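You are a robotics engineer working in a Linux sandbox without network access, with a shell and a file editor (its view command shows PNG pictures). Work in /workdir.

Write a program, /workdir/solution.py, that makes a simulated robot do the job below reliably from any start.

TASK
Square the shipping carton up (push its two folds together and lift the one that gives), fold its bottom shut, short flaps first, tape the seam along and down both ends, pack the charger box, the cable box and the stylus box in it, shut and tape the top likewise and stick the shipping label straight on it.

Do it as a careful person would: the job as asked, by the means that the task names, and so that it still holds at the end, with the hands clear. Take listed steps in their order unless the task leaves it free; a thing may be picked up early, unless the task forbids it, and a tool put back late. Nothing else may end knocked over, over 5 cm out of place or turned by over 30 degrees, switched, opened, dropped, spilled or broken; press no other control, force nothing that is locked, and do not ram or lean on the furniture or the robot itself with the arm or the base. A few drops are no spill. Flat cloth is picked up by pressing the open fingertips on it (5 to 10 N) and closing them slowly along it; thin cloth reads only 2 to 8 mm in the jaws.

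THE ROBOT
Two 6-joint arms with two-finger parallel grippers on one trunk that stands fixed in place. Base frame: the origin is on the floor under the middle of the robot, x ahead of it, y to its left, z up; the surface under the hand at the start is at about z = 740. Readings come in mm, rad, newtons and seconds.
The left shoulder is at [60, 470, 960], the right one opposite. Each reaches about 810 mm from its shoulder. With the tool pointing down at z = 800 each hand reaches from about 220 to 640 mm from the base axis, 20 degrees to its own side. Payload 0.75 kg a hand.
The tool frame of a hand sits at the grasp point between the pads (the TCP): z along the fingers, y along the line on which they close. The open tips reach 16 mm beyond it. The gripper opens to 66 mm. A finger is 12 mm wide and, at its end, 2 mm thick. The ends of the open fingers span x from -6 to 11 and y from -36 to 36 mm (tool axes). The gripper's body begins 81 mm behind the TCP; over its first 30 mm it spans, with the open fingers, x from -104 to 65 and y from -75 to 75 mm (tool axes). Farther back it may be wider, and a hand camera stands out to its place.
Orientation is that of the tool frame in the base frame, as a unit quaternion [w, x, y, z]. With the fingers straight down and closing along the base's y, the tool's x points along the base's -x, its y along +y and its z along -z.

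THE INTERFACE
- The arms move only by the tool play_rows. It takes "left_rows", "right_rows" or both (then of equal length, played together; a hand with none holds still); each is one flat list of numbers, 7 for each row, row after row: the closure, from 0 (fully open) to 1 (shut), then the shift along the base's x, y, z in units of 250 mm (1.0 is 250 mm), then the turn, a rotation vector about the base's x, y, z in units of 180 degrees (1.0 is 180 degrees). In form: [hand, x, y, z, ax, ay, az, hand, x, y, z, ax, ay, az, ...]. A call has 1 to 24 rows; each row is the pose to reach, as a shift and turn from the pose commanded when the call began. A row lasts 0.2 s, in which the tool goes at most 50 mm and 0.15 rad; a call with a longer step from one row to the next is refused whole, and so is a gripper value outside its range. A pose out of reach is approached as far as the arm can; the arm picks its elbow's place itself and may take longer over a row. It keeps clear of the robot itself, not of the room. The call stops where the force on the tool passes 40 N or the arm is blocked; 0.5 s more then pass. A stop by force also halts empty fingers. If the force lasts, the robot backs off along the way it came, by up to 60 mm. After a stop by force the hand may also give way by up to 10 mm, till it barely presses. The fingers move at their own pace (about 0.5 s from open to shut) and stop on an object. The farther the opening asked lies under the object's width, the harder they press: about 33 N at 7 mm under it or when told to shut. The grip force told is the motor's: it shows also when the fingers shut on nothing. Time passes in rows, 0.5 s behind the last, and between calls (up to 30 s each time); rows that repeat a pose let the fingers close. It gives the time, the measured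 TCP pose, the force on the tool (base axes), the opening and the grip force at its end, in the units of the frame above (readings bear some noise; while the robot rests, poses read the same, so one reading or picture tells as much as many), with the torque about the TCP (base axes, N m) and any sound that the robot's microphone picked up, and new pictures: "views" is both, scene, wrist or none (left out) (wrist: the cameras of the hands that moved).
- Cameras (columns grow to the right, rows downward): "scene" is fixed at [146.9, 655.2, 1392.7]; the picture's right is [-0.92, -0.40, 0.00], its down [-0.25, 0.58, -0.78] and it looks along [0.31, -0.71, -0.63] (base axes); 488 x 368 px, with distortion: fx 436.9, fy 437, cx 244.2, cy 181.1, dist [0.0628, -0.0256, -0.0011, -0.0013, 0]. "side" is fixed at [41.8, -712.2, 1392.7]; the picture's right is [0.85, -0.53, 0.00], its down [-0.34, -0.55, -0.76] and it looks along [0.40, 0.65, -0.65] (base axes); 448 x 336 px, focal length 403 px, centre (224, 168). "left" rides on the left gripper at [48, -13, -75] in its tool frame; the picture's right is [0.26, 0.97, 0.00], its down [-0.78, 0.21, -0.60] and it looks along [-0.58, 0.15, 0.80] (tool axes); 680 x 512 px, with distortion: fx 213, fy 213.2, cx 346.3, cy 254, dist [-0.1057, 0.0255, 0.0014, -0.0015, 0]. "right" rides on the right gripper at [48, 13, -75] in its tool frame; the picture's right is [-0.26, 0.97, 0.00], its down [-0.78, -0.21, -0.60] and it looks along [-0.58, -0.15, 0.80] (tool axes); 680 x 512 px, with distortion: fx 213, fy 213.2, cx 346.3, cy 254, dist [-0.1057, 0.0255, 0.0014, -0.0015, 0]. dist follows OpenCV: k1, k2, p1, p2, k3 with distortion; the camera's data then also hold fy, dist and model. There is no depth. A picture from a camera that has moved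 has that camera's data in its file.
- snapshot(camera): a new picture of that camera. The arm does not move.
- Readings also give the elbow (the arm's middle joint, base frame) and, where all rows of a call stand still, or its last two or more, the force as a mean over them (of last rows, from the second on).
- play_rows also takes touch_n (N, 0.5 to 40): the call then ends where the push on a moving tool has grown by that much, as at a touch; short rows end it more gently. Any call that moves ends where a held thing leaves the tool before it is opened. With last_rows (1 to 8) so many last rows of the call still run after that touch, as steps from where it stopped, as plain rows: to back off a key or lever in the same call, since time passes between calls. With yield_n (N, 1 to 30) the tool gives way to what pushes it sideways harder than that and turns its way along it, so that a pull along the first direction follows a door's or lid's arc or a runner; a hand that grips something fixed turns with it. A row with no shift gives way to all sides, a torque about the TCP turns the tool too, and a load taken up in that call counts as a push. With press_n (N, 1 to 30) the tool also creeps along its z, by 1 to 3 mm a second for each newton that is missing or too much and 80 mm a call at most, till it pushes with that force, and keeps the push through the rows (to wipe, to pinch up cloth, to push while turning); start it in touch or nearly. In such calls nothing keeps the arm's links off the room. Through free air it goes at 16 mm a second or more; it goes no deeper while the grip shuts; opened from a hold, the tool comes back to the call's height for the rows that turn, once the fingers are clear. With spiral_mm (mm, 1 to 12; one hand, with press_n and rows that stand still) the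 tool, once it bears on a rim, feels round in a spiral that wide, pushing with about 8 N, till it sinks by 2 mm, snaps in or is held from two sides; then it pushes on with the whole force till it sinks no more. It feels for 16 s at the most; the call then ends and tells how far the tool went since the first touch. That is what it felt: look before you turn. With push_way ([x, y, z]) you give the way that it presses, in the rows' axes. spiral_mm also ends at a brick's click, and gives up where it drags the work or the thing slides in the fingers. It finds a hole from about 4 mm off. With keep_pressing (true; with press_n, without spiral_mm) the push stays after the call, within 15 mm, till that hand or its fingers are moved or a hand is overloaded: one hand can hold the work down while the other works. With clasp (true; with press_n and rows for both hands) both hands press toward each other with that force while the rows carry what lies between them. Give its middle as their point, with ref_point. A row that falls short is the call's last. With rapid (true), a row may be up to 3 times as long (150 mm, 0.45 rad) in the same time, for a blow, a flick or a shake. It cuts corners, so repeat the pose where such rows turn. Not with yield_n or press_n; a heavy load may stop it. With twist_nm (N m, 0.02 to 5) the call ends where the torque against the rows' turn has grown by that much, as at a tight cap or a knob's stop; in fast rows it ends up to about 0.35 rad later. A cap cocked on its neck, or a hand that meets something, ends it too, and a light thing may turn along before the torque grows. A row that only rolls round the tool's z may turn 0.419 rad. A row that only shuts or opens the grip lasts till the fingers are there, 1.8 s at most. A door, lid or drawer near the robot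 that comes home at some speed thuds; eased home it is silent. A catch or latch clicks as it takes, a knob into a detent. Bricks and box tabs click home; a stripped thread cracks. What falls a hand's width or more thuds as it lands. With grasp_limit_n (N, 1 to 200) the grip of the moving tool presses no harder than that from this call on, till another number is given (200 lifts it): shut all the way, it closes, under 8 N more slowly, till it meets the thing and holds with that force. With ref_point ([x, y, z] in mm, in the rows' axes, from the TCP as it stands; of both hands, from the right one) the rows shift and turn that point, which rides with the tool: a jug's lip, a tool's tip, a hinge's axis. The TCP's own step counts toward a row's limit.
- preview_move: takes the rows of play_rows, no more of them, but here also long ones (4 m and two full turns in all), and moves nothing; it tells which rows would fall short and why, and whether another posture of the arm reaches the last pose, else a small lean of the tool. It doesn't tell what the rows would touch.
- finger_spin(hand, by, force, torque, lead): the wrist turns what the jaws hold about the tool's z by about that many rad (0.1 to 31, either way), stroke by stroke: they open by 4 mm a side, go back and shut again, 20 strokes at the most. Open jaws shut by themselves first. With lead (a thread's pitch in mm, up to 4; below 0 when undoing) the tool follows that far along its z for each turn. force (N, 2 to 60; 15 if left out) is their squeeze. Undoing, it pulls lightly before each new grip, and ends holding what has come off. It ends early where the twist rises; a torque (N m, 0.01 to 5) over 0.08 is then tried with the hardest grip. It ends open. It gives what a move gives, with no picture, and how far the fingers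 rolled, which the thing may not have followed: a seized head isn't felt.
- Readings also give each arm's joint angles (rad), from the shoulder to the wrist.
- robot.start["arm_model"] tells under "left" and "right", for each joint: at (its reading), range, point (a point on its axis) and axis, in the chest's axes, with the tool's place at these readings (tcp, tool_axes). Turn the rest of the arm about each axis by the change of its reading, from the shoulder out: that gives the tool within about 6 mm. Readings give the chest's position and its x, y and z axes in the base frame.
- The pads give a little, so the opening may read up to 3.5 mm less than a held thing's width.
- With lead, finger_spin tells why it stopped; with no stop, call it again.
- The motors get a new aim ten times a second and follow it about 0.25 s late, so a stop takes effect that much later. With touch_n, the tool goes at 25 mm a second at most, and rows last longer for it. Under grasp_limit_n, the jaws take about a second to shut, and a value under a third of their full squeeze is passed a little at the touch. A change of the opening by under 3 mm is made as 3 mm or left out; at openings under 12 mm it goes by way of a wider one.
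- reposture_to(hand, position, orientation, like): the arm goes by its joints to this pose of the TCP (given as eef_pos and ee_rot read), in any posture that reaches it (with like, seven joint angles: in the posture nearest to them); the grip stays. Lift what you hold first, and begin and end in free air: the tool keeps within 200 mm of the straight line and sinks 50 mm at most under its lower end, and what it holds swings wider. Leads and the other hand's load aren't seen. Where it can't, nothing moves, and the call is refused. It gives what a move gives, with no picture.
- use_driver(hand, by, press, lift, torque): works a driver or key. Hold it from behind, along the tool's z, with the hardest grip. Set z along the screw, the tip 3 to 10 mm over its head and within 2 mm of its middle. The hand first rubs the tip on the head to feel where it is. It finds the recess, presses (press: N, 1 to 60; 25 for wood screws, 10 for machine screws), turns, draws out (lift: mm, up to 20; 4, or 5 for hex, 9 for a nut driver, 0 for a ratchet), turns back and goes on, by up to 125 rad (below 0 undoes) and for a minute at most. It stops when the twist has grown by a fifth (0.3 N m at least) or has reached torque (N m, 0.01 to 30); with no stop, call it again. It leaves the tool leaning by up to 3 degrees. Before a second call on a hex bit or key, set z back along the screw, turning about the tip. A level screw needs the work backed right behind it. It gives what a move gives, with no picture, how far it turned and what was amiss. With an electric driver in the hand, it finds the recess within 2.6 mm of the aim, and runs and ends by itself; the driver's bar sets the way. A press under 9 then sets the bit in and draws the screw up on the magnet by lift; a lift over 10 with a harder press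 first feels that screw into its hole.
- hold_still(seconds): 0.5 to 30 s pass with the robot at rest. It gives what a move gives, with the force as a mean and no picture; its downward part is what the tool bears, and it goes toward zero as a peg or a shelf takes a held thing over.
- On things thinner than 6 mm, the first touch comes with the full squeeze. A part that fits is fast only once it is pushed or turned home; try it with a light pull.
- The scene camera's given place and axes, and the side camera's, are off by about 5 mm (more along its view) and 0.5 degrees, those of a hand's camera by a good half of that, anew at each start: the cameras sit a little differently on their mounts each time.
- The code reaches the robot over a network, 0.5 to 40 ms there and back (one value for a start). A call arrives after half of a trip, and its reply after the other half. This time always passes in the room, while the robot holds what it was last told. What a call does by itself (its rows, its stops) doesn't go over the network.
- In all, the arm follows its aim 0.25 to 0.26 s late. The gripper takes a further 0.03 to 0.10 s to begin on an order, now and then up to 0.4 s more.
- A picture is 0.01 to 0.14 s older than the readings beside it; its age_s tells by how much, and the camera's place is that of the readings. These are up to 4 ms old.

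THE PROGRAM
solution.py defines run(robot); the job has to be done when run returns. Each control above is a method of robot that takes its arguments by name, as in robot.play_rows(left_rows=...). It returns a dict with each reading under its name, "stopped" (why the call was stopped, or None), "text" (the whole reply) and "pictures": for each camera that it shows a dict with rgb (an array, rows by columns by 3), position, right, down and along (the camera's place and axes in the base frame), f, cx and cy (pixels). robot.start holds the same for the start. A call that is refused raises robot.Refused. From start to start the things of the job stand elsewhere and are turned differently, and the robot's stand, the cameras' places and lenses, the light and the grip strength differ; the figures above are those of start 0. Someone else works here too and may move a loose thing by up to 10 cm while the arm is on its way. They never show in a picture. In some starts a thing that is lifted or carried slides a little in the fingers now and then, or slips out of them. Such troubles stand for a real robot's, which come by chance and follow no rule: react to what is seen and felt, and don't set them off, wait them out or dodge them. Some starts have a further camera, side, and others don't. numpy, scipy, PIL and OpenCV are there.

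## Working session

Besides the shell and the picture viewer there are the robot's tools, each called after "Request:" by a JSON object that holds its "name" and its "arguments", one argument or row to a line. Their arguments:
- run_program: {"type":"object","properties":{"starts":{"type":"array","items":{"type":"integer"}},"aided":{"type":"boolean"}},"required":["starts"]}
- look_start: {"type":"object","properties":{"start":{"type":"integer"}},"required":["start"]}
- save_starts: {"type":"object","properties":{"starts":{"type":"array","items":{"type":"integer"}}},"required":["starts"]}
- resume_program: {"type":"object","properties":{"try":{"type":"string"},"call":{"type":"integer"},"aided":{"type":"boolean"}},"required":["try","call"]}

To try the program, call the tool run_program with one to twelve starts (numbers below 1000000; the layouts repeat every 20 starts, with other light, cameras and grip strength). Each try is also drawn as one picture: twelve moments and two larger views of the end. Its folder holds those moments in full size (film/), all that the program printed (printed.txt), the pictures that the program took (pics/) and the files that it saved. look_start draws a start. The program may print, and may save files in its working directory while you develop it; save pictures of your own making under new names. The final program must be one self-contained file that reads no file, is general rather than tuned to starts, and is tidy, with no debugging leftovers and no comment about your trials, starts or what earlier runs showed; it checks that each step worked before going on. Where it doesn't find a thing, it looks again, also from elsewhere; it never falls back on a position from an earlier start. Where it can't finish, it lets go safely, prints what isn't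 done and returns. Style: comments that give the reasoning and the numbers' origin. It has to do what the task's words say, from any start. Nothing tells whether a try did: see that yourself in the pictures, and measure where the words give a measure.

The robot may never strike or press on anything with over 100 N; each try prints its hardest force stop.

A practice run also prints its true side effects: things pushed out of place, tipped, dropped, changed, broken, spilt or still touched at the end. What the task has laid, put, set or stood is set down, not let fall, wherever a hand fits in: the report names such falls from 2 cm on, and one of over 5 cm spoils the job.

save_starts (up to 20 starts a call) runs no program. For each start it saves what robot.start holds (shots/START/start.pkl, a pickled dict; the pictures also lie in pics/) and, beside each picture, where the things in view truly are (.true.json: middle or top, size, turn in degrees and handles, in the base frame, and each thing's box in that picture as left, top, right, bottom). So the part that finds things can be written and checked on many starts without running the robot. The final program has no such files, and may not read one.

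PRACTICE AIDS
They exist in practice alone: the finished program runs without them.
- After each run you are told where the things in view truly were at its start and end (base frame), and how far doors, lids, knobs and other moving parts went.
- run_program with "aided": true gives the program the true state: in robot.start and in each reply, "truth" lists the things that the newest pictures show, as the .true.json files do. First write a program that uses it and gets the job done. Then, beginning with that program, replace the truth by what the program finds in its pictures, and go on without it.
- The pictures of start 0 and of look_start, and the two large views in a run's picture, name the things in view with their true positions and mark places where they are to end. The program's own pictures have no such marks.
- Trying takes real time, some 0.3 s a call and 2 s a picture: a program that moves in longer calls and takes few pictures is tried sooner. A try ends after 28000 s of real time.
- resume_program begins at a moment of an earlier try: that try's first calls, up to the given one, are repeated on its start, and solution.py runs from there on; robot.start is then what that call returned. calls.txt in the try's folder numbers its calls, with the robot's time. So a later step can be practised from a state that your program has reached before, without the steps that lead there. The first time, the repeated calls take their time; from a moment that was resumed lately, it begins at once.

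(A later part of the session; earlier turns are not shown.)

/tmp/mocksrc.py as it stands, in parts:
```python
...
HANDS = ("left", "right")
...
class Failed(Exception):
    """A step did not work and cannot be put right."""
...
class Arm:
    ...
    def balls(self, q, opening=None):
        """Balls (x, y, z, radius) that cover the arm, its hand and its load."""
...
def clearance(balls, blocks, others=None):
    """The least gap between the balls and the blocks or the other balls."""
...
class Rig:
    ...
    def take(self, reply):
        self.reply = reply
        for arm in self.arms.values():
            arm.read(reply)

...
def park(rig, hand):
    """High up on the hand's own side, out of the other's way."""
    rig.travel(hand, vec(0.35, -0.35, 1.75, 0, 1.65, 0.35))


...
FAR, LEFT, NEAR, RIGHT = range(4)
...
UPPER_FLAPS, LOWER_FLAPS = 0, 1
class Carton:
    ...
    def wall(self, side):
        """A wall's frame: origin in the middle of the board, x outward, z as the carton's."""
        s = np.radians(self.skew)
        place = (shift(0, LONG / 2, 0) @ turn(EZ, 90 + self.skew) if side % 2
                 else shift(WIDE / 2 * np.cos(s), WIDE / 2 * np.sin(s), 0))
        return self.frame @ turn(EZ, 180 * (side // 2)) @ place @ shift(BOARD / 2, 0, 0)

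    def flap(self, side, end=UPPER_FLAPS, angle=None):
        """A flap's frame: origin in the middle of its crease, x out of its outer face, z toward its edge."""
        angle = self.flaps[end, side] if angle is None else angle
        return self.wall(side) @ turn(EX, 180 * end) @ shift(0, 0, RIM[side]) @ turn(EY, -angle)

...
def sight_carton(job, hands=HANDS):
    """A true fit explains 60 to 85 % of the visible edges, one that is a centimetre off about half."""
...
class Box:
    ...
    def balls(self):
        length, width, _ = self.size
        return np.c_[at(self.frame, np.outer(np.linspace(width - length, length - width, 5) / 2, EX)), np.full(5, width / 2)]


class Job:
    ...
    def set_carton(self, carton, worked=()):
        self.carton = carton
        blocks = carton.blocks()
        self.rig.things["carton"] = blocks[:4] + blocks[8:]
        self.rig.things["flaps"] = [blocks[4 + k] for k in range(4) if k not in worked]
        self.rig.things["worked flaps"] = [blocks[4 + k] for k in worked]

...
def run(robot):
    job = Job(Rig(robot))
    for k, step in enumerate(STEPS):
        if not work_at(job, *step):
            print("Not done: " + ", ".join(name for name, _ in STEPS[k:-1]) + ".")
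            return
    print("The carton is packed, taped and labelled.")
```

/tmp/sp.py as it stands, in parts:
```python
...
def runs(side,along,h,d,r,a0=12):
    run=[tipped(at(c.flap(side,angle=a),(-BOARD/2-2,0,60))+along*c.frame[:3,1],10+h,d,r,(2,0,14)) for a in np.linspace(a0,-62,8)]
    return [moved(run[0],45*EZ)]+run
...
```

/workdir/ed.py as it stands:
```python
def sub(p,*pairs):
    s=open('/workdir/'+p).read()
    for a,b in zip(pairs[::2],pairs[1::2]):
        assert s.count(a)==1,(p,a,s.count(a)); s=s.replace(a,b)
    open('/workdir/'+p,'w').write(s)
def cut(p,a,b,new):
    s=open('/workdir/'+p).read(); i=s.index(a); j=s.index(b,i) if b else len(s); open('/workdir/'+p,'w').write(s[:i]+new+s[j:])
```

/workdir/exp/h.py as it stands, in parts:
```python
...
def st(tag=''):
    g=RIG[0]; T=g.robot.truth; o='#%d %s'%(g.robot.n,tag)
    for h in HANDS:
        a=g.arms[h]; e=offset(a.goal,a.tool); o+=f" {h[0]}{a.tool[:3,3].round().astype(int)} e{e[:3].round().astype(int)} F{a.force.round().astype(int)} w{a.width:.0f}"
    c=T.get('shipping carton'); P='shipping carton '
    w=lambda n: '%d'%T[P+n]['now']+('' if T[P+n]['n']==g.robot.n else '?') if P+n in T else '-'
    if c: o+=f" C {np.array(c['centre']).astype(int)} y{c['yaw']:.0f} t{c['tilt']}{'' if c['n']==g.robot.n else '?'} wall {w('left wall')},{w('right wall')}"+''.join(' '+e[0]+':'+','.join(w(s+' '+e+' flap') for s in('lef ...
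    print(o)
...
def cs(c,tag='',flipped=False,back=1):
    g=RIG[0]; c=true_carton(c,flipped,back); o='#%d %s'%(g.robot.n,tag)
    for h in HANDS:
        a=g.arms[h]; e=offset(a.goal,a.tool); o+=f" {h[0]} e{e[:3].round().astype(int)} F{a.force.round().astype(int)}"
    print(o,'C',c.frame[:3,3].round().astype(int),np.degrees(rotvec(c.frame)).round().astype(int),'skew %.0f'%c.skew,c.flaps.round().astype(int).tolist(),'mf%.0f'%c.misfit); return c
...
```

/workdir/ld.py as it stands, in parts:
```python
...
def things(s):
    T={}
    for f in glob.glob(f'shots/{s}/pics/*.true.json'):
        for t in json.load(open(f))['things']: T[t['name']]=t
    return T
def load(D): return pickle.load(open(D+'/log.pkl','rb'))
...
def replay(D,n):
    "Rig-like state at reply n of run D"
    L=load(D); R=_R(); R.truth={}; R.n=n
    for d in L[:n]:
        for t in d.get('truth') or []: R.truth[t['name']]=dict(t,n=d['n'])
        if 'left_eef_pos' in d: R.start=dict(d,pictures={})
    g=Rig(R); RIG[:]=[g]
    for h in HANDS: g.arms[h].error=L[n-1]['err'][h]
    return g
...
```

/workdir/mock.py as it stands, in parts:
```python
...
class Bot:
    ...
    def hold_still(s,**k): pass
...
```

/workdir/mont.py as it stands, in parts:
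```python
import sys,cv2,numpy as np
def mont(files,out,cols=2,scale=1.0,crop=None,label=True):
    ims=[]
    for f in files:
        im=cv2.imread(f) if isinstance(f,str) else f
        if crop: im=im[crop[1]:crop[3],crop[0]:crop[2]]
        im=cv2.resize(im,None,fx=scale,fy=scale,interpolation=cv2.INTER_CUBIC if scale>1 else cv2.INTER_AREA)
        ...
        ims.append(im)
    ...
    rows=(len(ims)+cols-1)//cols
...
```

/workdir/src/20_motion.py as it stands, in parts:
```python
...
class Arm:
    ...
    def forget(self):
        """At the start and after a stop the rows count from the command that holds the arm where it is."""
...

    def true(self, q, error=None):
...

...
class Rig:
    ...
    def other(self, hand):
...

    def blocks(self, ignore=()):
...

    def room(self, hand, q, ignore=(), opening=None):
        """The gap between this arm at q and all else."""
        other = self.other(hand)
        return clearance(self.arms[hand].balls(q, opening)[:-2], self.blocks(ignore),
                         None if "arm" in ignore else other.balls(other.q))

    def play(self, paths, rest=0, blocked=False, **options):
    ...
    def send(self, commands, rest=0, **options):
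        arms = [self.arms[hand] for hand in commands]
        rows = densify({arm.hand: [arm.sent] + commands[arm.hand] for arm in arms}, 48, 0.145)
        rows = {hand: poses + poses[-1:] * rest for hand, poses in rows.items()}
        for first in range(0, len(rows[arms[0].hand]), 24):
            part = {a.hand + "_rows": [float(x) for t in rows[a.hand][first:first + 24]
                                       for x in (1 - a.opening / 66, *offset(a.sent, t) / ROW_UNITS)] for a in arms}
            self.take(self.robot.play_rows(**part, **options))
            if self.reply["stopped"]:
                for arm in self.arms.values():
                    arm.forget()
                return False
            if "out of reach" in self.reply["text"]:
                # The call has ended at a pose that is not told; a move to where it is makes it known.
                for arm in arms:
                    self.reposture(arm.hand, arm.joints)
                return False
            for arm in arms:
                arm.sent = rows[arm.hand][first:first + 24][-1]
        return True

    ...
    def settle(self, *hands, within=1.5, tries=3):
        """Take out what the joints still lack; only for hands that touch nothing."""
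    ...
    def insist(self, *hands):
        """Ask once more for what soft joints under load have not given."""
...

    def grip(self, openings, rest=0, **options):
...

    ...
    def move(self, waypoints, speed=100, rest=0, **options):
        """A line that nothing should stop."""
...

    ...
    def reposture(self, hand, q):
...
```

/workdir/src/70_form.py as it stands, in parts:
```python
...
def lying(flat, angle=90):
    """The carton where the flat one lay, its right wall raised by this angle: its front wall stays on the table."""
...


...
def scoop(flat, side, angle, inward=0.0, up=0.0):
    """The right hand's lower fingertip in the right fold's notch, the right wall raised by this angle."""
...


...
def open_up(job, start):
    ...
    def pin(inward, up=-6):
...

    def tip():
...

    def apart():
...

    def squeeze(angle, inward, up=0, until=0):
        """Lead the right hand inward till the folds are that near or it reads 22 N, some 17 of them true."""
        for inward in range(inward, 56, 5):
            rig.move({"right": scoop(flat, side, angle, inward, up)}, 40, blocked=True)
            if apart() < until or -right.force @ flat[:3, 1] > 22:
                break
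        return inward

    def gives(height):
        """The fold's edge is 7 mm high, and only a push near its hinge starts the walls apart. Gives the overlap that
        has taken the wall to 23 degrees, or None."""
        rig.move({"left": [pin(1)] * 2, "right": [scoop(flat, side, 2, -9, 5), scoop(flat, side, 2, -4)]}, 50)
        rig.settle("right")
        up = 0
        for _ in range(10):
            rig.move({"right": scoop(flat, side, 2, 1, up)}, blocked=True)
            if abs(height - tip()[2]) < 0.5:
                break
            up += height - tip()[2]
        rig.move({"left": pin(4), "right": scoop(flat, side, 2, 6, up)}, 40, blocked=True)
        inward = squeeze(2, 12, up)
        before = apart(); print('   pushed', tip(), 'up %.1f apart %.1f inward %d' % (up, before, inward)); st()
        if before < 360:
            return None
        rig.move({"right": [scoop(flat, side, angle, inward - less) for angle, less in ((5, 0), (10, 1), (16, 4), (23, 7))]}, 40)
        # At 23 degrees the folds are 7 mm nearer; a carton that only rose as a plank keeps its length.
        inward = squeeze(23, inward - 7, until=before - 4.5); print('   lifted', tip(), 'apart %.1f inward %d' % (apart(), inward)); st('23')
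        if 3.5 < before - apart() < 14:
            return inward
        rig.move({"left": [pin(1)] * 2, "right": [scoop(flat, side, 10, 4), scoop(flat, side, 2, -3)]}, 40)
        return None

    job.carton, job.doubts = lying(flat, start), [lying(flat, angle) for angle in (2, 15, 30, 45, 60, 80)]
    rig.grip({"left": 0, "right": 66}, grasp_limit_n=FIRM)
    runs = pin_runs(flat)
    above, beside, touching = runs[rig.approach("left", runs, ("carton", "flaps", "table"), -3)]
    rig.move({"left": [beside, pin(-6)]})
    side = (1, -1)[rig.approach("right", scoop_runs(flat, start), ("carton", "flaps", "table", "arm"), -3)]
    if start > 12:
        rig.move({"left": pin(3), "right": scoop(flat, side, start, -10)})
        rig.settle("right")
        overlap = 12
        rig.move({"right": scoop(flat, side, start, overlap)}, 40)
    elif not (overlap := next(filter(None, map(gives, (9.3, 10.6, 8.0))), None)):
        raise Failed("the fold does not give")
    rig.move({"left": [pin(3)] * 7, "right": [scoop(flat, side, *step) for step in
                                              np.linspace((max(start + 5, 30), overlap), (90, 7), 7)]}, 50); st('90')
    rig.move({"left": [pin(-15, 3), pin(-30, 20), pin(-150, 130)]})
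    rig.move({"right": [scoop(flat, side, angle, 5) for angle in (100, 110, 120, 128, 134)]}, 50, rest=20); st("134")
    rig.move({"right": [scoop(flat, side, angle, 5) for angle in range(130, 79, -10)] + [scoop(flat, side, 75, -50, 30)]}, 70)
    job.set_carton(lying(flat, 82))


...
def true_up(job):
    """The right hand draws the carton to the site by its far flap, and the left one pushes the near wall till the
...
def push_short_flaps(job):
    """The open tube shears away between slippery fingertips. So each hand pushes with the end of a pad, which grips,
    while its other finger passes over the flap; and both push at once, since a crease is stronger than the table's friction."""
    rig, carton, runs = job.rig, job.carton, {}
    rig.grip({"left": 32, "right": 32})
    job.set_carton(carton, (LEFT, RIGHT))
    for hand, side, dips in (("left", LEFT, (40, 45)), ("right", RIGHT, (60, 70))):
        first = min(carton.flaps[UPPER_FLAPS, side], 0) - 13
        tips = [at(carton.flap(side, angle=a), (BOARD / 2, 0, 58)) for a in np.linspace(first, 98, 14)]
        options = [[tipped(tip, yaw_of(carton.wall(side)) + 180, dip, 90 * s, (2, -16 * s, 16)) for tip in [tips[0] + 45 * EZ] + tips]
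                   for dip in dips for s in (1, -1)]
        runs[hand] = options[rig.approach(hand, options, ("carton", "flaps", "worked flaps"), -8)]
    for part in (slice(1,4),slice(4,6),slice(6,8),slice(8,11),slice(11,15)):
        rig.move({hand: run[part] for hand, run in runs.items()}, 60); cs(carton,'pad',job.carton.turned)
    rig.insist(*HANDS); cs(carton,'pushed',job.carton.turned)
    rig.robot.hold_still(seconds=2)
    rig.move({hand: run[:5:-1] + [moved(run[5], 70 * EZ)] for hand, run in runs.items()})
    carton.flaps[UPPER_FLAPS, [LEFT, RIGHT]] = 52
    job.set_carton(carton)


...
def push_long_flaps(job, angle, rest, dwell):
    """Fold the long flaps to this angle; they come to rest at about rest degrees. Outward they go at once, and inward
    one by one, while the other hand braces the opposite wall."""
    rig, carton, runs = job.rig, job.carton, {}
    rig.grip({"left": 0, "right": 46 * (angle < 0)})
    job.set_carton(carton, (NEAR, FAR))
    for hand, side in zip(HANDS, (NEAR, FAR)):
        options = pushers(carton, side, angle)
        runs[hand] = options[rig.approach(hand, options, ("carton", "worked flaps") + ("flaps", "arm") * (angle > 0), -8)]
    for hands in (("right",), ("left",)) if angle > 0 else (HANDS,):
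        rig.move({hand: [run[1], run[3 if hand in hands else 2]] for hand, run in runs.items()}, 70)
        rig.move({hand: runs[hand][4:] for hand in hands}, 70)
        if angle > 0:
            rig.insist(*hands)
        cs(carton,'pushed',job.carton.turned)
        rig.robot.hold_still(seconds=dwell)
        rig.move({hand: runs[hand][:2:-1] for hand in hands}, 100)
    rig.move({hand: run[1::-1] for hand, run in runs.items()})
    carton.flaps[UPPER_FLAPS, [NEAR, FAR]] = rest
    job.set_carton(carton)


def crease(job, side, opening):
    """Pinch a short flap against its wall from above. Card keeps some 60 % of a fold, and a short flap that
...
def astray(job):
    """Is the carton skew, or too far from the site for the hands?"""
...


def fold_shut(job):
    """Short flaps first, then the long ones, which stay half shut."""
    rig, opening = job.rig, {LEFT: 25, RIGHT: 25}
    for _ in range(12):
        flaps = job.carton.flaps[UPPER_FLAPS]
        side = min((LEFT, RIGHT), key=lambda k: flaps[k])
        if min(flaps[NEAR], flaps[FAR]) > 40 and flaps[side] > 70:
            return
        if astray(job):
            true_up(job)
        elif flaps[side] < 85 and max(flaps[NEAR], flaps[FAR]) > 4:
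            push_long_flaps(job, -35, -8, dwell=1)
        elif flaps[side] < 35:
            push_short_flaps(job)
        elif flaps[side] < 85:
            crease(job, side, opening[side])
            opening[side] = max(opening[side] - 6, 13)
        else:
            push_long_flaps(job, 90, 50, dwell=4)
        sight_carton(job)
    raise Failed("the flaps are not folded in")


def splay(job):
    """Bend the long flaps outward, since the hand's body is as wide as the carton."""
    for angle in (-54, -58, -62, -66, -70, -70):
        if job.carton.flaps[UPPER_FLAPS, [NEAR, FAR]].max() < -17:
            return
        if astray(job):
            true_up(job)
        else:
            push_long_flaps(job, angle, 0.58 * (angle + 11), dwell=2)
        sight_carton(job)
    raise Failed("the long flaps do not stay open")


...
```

```bash
cd /workdir && grep -h "meet the robot" runs/088_start5/out.txt | head -1; python3 - <<'E'
import pickle
for d in pickle.load(open('/workdir/runs/088_start5/log.pkl','rb')):
    if 'meet the robot' in d['text']: print([l for l in d['text'].split('\n') if 'meet' in l][0]); break
E
sed -n '/== 3/,$p' runs/088_start4/out.txt | grep -v "share\|STOP\|Trouble\|pad l" | cut -c1-175 | tail -22; for s in 1 3 5 6 8; do grep -h "approach right . of 36\|approach right .. of 36" runs/088_start$s/out.txt; done; grep -h "pad l" runs/088_start1/out.txt | cut -c1-150
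```

```text
  #228 left hand out of reach, approached as far as the arm can: row 3 (row 3: the arm would meet the robot's body; short by 7.0 mm and 0.0 rad)
left hand out of reach, approached as far as the arm can: row 3 (row 3: the arm would meet the robot's body; short by 7.0 mm and 0.0 rad)
#239 down l e[-1  1 -6] F[ 6 -3  2] r e[-1  1  3] F[3 3 8] C [ 388 -211  869] [ 1  0 11] skew -1 [[1, 91, 0, 137], [1, 0, 0, 0]] mf1
#240 pinched l e[0 0 0] F[1 0 2] r e[0 0 0] F[ 0  0 -1] C [ 388 -220  866] [ 0  0 12] skew -1 [[1, 91, 0, 151], [1, 0, 1, 0]] mf1
#249 sight_carton [ 389. -217.  866.] y12 err [1 4 0 0 0 0] skew -1 (-1) [ 3 91  0 91] ([ 1 91  0 92])
   approach left 2 of 16 gap 68 [ 1.4  0.8  0.8 -0.7  0.8  2.5]
   approach right 1 of 36 gap 111 [ 0.3  0.6  1.1  0.8  1.6 -0. ]
#261 pushed l e[-49 -15  -6] F[-18  -2   4] r e[24 -6 22] F[38  6 12] C [ 335 -233  870] [ 0 -7  5] skew -3 [[9, 91, 6, 91], [1, 0, 16, 0]] mf1
#266 pushed l e[-8 -7 13] F[  0 -16   7] r e[ 6  1 13] F[10  1 17] C [ 389 -218  866] [0 0 8] skew -3 [[11, 91, 90, 91], [7, 0, 5, 0]] mf1
#275 sight_carton [ 379. -216.  866.] y9 err [1 4 0 0 0 0] skew -3 (-3) [ 3 91 50 90] ([ 1 91 51 91])
   approach left 0 of 16 gap 69 [ 1.4  0.7  1.  -0.7  0.7  0.9]
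   approach right 1 of 36 gap 122 [ 0.3  0.5  1.2  0.8  1.5 -0. ]
#283 TROUBLE Failed('a move was stopped (stopped in row 13 (right hand): the force on the tool passed its limit at 40 N (the readings are from after the stop); the commanded p
#283  l[ 250 -182  903] e[0 0 0] F[-1  2 -1] w0 r[ 421 -183  959] e[0 0 0] F[-4 -1  0] w0 C [ 275 -237  857] y-86 t75 wall 92,92 b:90,91,51,3 t:0,0?,12,0
#298 sight_carton [ 384. -230.  866.] y0 err [1 3 0 0 0 0] skew -2 (-2) [ 3 90 51 91] ([ 1 91 51 91])
   approach right 4 of 6 gap 180 [0.1 0.2 1.7 0.8 1.3 1.4]
   approach left 10 of 12 gap 114 [1.1 0.5 1.6 0.4 0.2 1.2]
#316 sight_carton [ 387. -213.  866.] y11 err [1 4 0 0 0 0] skew 0 (0) [ 3 90 50 90] ([ 1 91 51 91])
   approach left 0 of 16 gap 70 [ 1.4  0.7  0.8 -0.7  0.8  0.9]
   approach right 1 of 36 gap 112 [ 0.4  0.6  1.1  0.8  1.6 -0. ]
#322 pushed l e[-8 -2 -6] F[-4  9  3] r e[3 3 9] F[ 7  1 12] C [ 376 -225  866] [ 0  0 10] skew -3 [[90, 91, 51, 91], [6, 0, 5, 0]] mf1
#327 pushed l e[ 2 -2 11] F[ 2 -8  9] r e[0 1 2] F[3 1 4] C [ 384 -224  866] [0 0 8] skew -2 [[51, 91, 90, 91], [2, 0, 4, 0]] mf1
#336 sight_carton [ 384. -221.  866.] y9 err [1 4 0 0 0 1] skew -3 (-2) [51 90 52 91] ([51 91 53 91])
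   cpu 12 t 665 saved at 336
   approach right 1 of 36 gap 26 [ 0.4  0.5  1.1  0.8  1.5 -0. ]
   approach right 1 of 36 gap 112 [ 0.4  0.7  0.8  0.8  1.6 -0. ]
   approach right 1 of 36 gap 146 [0.4 0.6 1.  0.7 1.6 0. ]
   approach right 1 of 36 gap 29 [0.4 0.6 1.  0.8 1.6 0. ]
#188 pad l e[ 0  0 -2] F[-10  14  -2] r e[ 0 -2  1] F[14 -1  2] C [ 395 -215  866] [ 0  0 11] skew 0 [[0, 2, 0, 2], [1, 0, 0, 0]] mf1
#189 pad l e[3 3 2] F[-10  20  -2] r e[ 2 -5  1] F[ 8 -5  7] C [ 396 -215  866] [ 0  0 11] skew 0 [[0, 17, 0, 16], [1, 0, 0, 0]] mf1
#190 pad l e[4 2 4] F[-11  19  -1] r e[ 1 -4  2] F[ 3 -4  9] C [ 396 -215  866] [ 0  0 11] skew 0 [[0, 33, 0, 33], [1, 0, 0, 0]] mf1
#191 pad l e[4 1 5] F[-11  18   1] r e[ 1 -3  4] F[ 4 -3  9] C [ 396 -215  866] [ 0  0 11] skew 0 [[0, 58, 0, 59], [1, 0, 0, 0]] mf1
#192 pad l e[ 3 -1 10] F[ 4 -4  8] r e[1 0 3] F[ 3 -1  9] C [ 396 -214  866] [ 0  0 11] skew 0 [[0, 88, 0, 96], [1, 0, 0, 0]] mf1
```

```bash
cd /workdir && cat > /tmp/t2.py <<'E'
import sys; sys.path.insert(0,'/workdir')
from ld import *
np.set_printoptions(precision=1)
# the closest approaches to the robot's blocks that were really made, and the refused ones
out=[]
for D in sorted(glob.glob('runs/08[1-8]_*')):
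    try: L=load(D)
    except Exception: continue
    g=replay(D,1); B=g.things['robot']
    for d in L:
        if 'left_eef_pos' not in d: continue
        g.take(d)
        for h in HANDS:
            b=g.arms[h].balls(g.arms[h].joints,g.arms[h].width)[:-2]
            if clearance(b,B)<22 or ('meet the robot' in d['text'] and h=='left'):
                c=np.array([[clearance(b[i:i+1],[k]) for k in B] for i in range(len(b))]); i,j=np.unravel_index(c.argmin(),c.shape)
                out.append((round(c.min()),D[5:],d['n'],h,int(i),int(j),b[i].round().tolist(),'MEET' if 'meet the robot' in d['text'] else ''))
for o in sorted(out)[:8]+[o for o in out if o[-1]][:2]: print(o)
E
python3 /tmp/t2.py
```

```text
Traceback (most recent call last):
  File "/tmp/t2.py", line 9, in <module>
    g=replay(D,1); B=g.things['robot']
  File "/workdir/ld.py", line 38, in replay
    g=Rig(R); RIG[:]=[g]
  File "/workdir/src/20_motion.py", line 167, in __init__
    self.fixed = {name: View(picture).camera for name, picture in robot.start["pictures"].items() if name not in HANDS}
                                                                  ^^^^^^^^^^^
AttributeError: '_R' object has no attribute 'start'
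```

```bash
cd /workdir && sed -i "s/g=replay(D,1); B/g=replay(D,next(d['n'] for d in L if 'left_eef_pos' in d)); B/" /tmp/t2.py && python3 /tmp/t2.py
```

```text
(0, '087_start7', 99, 'left', 4, 0, [194.0, 156.0, 845.0, 22.0], '')
(0, '088_start5', 262, 'left', 16, 0, [191.0, 81.0, 857.0, 27.0], 'MEET')
(0, '088_start5', 264, 'left', 16, 0, [191.0, 80.0, 857.0, 27.0], '')
(0, '088_start5', 265, 'left', 16, 0, [191.0, 80.0, 857.0, 27.0], 'MEET')
(0, '088_start5', 279, 'left', 16, 0, [191.0, 81.0, 857.0, 27.0], 'MEET')
(1, '088_start5', 228, 'left', 16, 0, [192.0, 81.0, 857.0, 27.0], 'MEET')
(1, '088_start5', 230, 'left', 16, 0, [192.0, 81.0, 857.0, 27.0], '')
(1, '088_start5', 231, 'left', 16, 0, [192.0, 80.0, 858.0, 27.0], 'MEET')
(1, '088_start5', 228, 'left', 16, 0, [192.0, 81.0, 857.0, 27.0], 'MEET')
(1, '088_start5', 231, 'left', 16, 0, [192.0, 80.0, 858.0, 27.0], 'MEET')
```

```bash
cd /workdir && python3 - <<'E'
from ed import *
sub('src/20_motion.py','''        other = self.other(hand)
        return clearance(self.arms[hand].balls(q, opening)[:-2], self.blocks(ignore),
                         None if "arm" in ignore else other.balls(other.q))
''','''        arm, other = self.arms[hand], self.other(hand)
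        room = clearance(arm.balls(q, opening)[:-2], self.blocks(ignore), None if "arm" in ignore else other.balls(other.q))
        if room < 30:
            # The robot keeps clear of its own body by its readings, errors and all.
            as_read = arm.balls(q - arm.error[:6], opening)[:-2] - np.r_[arm.error[6:9], 0]
            room = min(room, clearance(as_read, self.things["robot"]))
        return room
''','''                for arm in arms:
                    self.reposture(arm.hand, arm.joints)
''','''                for arm in arms:
                    arm.forget()
                    with contextlib.suppress(self.robot.Refused):
                        self.reposture(arm.hand, arm.joints)
''')
cut('src/70_form.py','    def squeeze(angle','    job.carton, job.doubts = lying','''    def squeeze(angle, inward, up=0, until=0):
        """Lead the right hand inward till the folds are that near or it reads 22 N, some 17 of them true.
        The push bends its wrist, which lowers the tip by a fifth of the overlap."""
        for inward in range(inward, 46, 5):
            rig.move({"right": scoop(flat, side, angle, inward, up + inward / 5)}, 40, blocked=True)
            if apart() < until or -right.force @ flat[:3, 1] > 22:
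                break
        return inward

    def gives(up):
        """The fold's edge is 7 mm high, and only a push near its hinge starts the walls apart. The tip comes to it from
        below, since a touch from above tips the carton. Gives the overlap that has taken the wall to 23 degrees, or None."""
        rig.move({"right": [scoop(flat, side, 2, -16, z) for z in (12, -4, up)]}, 50)
        rig.settle("right"); print('   ready', tip()); st()
        rig.move({"left": pin(1), "right": scoop(flat, side, 2, -2, up)}, 40)
        rig.move({"left": pin(4), "right": scoop(flat, side, 2, 6, up)}, 40, blocked=True)
        inward = squeeze(2, 12, up)
        before = apart(); print('   pushed', tip(), 'up %.1f apart %.1f inward %d' % (up, before, inward)); st()
        if before > 360:
            rig.move({"right": [scoop(flat, side, angle, inward - less, 2) for angle, less in ((5, 0), (10, 1), (16, 4), (23, 7))]}, 40)
            # At 23 degrees the folds are 7 mm nearer; a carton that only rose as a plank keeps its length.
            inward = squeeze(23, inward - 7, until=before - 4.5); print('   lifted', tip(), 'apart %.1f inward %d' % (apart(), inward)); st('23')
            if 3.5 < before - apart() < 14:
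                return inward
        rig.move({"left": [pin(1), pin(-6)], "right": [scoop(flat, side, 8, 4), scoop(flat, side, 6, -16)]}, 40)
        return None

''')
sub('src/70_form.py','map(gives, (9.3, 10.6, 8.0))','map(gives, (-0.5, -2.5, 1.5))',
'''np.linspace((max(start + 5, 30), overlap), (90, 7), 7)]}, 50); st('90')
    rig.move({"left": [pin(-15, 3), pin(-30, 20), pin(-150, 130)]})
    rig.move({"right": [scoop(flat, side, angle, 5) for angle in (100, 110, 120, 128, 134)]}, 50, rest=20); st("134")
''','''np.linspace((max(start + 5, 30), overlap), (92, 7), 7)]}, 50); st('90')
    # The left hand is in the wall's way now. Pressed down, the carton has friction enough to do without it.
    rig.move({"right": scoop(flat, side, 93, 7, -8)}, 40); st('down')
    rig.move({"left": [pin(-15, 3), pin(-30, 20)]}); st('free')
    job.set_carton(lying(flat))
    park(rig, "left")
    rig.move({"right": [scoop(flat, side, angle, 5, up) for angle, up in ((100, -8), (110, -6), (120, -3), (128, 0), (134, 0))]},
             50, rest=20); st("134")
''',
'''    for part in (slice(1,4),slice(4,6),slice(6,8),slice(8,11),slice(11,15)):
        rig.move({hand: run[part] for hand, run in runs.items()}, 60); cs(carton,'pad',job.carton.turned)
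''','''    rig.move({hand: run[1:] for hand, run in runs.items()}, 60)
''',
'''    one by one, while the other hand braces the opposite wall."""''','''    one by one, while the other hand braces the opposite wall. False if one jams on a short flap."""''',
'''        rig.move({hand: runs[hand][4:] for hand in hands}, 70)
        if angle > 0:
            rig.insist(*hands)
        cs(carton,'pushed',job.carton.turned)
        rig.robot.hold_still(seconds=dwell)
        rig.move({hand: runs[hand][:2:-1] for hand in hands}, 100)
    rig.move({hand: run[1::-1] for hand, run in runs.items()})
    carton.flaps[UPPER_FLAPS, [NEAR, FAR]] = rest
    job.set_carton(carton)
''','''        rig.move({hand: runs[hand][4:11] for hand in hands}, 70)
        # By now the tip has gone 36 mm beyond the wall; a free flap holds the two hands back by some 15 mm in all.
        jams = angle > 0 and (left.goal - left.tool + right.tool - right.goal)[:3, 3] @ carton.frame[:3, 0] > 26
        print('   lag %.0f'%((left.goal - left.tool + right.tool - right.goal)[:3, 3] @ carton.frame[:3, 0])); cs(carton,'half',job.carton.turned)
        if not jams:
            rig.move({hand: runs[hand][11:] for hand in hands}, 70)
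            if angle > 0:
                rig.insist(*hands)
            cs(carton,'pushed',job.carton.turned)
            rig.robot.hold_still(seconds=dwell)
        rig.move({hand: runs[hand][9 if jams else -1:2:-1] for hand in hands}, 100)
        if jams:
            break
        carton.flaps[UPPER_FLAPS, [NEAR if hand == "left" else FAR for hand in hands]] = rest
    rig.move({hand: run[1::-1] for hand, run in runs.items()})
    job.set_carton(carton)
    return not jams
''','''    rig, carton, runs = job.rig, job.carton, {}
    rig.grip({"left": 0, "right": 46''','''    rig, carton, runs, (left, right) = job.rig, job.carton, {}, job.rig.arms.values()
    rig.grip({"left": 0, "right": 46''')
cut('src/70_form.py','def fold_shut(job):','def splay','''def fold_shut(job):
    """Short flaps first, then the long ones, which stay half shut. Over the boxes the short ones have less room to swing."""
    opening, in_way = dict.fromkeys((LEFT, RIGHT), 25 if job.carton.turned else 21), set()
    for _ in range(16):
        flaps = job.carton.flaps[UPPER_FLAPS]
        side = min((LEFT, RIGHT), key=lambda k: flaps[k] - 30 * (k in in_way))
        if min(flaps[NEAR], flaps[FAR]) > 40 and flaps[side] > 70:
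            return
        if astray(job):
            true_up(job)
        elif flaps[side] >= 85 and not in_way:
            if not push_long_flaps(job, 90, 50, dwell=4):
                in_way = {LEFT, RIGHT}
        elif max(flaps[NEAR], flaps[FAR]) > 5:
            push_long_flaps(job, -35, -8, dwell=1)
        elif flaps[side] < 35:
            push_short_flaps(job)
        else:
            crease(job, side, opening[side])
            opening[side] = max(opening[side] - 6, 13)
            in_way.discard(side)
        sight_carton(job)
    raise Failed("the flaps are not folded in")


''')
sub('src/70_form.py','''        flaps = job.carton.flaps[UPPER_FLAPS]
        side = min((LEFT, RIGHT), key=lambda k: flaps[k] - 30''','''        flaps = job.carton.flaps[UPPER_FLAPS]
        side = min((LEFT, RIGHT), key=lambda k: flaps[k] - 30''')
E
./mk20 | grep -v " ok " | tail; grep -h "plan\|site" /tmp/mock*.txt | awk '{print $NF}' | cut -c1-5 | tr '\n' ' '; ./go 4
```

```text
10 3s squaring the carton: Failed('the fold does not give') in ['square', 'open_up'] []
11 4s squaring the carton: Failed('the fold does not give') in ['square', 'open_up'] []
12 10s squaring the carton: Failed('the fold does not give') in ['square', 'open_up'] []
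13 6s squaring the carton: Failed('the fold does not give') in ['square', 'open_up'] []
14 5s squaring the carton: Failed('the fold does not give') in ['square', 'open_up'] []
15 10s squaring the carton: Failed('the fold does not give') in ['square', 'open_up'] []
16 7s squaring the carton: Failed('the fold does not give') in ['square', 'open_up'] []
17 10s squaring the carton: Failed('the fold does not give') in ['square', 'open_up'] []
18 6s squaring the carton: Failed('the fold does not give') in ['square', 'open_up'] []
19 6s squaring the carton: Failed('the fold does not give') in ['square', 'open_up'] []
7.926 7.926 10.34 2.299 7.926 2.765 2.078 5.567 16.76 4.843 2.765 6.669 2.489 3.151 2.765 18.45 4.0 5.098 -5.51 1.181 
```

```bash
cd /workdir && cat mock.py | cut -c1-260; grep -m4 "pushed\|lifted" /tmp/mock10.txt
```

```text
"offline kinematic dry run: python3 mock.py [layouts]"
import glob,pickle,json,sys,time,io,contextlib,traceback
src=''.join(open(f).read() for f in sorted(glob.glob('/workdir/src/*.py')))
src=src.replace('if before < 360:','if False:').replace('if free and 3.5 < before - apart() < 14:','if True:').replace('arm.width < 12','False')
open('/tmp/mocksrc.py','w').write(src); exec(compile(src,'/tmp/mocksrc.py','exec'))
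np.set_printoptions(precision=1,suppress=True,linewidth=200)
def things(s): return pickle.load(open('/workdir/layouts.pkl','rb'))[s]
class Bot:
    n=0
    def hold_still(s,**k): pass
def send(self,commands,rest=0,**o):
    self.robot.n+=1
    for h in commands:
        a=self.arms[h]; a.joints=a.q; a.reading=forward(h,a.q); a.width=a.opening
        r=self.room(h,a.q,('carton','flaps','worked flaps','table','gun','label','feeder',*BOXES))
        if r<WORST[0]: B=a.balls(a.q)[:-2]; WORST[:]=r,h,['%s:%d'%(f.name,f.lineno) for f in traceback.extract_stack() if f.name[0]!='<'][:-4][-3:]+[n for n,b in self.things.items() if b and abs(clearance(B,b)-r)<.01]
    self.reply={'stopped':None,'heard':'rip snap'}; return True
def reposture(self,h,q):
    a=self.arms[h]; a.joints=a.q=q; a.reading=forward(h,q); return True
Rig.send=send; Rig.reposture=reposture; Rig.settle=lambda *a,**k:None
WORST=[99]
nop=lambda *a,**k:None
st=cs=watch_gun=watch_label=look_round=look=record=sight_gun=sight_held_label=nop
def tp(T,n): t=T[n]; return flat_pose(t['centre'][0],t['centre'][1],t['yaw'],t['centre'][2])
def sight_box(*a): return True
def find_box(job,box): job.put_inside(box)
shade=nop
def sight_flat(job): park(job.rig,'left'); gaze(job.rig,'right',job.flat[:3,3],(0,20),(80,),330,(0,180))
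def sight_carton(job,hands=HANDS): carton_views(job,hands); job.doubts=[]
def tape_gaps(job,v): return [] if job.carton.flaps[0,0]==90 else [-50]*9
def sight_hold(job):
    l=LEAN-8*job.carton.turned+DL; set_hold(job,inv(raised(np.eye(4),90,l))@turn(EY,90,(150,0,-29)))
def sight_label(job,move=True):
    if move: gaze(job.rig,'left',job.label[:3,3],(-20,-50),(65,),170,(0,180,90,-90))
DL=0
EDGES=[(249,444),(189,348),(198,396),(288,390),(198,396),(243,387),(291,300),(198,300),(186,393),(177,342),(249,348),(174,396),(243,339),(200,350),(192,495),(177,345),(294,300),(294,291),(291,396),(189,393)]
def setup(s):
    T=things(s); R=Bot(); R.start=pickle.load(open(f'/workdir/shots/{s}/start.pkl','rb')); g=Rig(R); job=Job(g)
    F=tp(T,'shipping carton')@turn(EZ,90)@shift(0,-74,0); F[2,3]=TABLE; job.lay_flat(F)
    for b in job.boxes.values(): job.put(b,tp(T,b.name))
    job.put_gun(tp(T,'red tape gun')@shift(0,2,0)); job.put_label(tp(T,'shipping label')@turn(EZ,90))
    F=tp(T,'leaflet'); F[2,3]=TABLE; job.put_leaflet(F)
    job.front,job.left_edge=EDGES[s]
    for h in HANDS: park(g,h)
    return job
if __name__=='__main__':
  for s in map(int,sys.argv[1:]) if sys.argv[1:] else range(20):
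    out=io.StringIO(); t=time.time(); msg='ok'; name='setup'; W=[]
    with contextlib.redirect_stdout(out):
        try:
            job=setup(s)
            for name,f in STEPS[1:]:
                WORST[:]=[99]; print('==',name); f(job)
                if WORST[0]<8: W.append('%s %.0f %s %s'%(name,*WORST))
        except Exception as e: msg='%s: %r in %s'%(name,e,[f.name for f in traceback.extract_tb(e.__traceback__)][1:]); traceback.print_exc(file=sys.stdout)
    open('/tmp/mock%d.txt'%s,'w').write(out.getvalue())
    print(s,'%.0fs'%(time.time()-t),msg,W,flush=True)
   pushed [   0.  -143.9   16.8] up -0.5 apart 325.7 inward 42
   pushed [   0.  -143.9   14.8] up -2.5 apart 325.5 inward 42
   pushed [   0.  -143.9   18.8] up 1.5 apart 325.8 inward 42
```

```bash
cd /workdir && python3 - <<'E'
from ed import *
sub('mock.py',".replace('if before < 360:','if False:').replace('if free and 3.5 < before - apart() < 14:','if True:')",".replace('if before > 360:','if True:').replace('if 3.5 < before - apart() < 14:','if True:')")
E
./mk20 | grep -v " ok " | tail; ./go 4
```

```text
(no output)
```

```bash
cd /workdir && ./go 12 && echo ok
```

```text
ok
```

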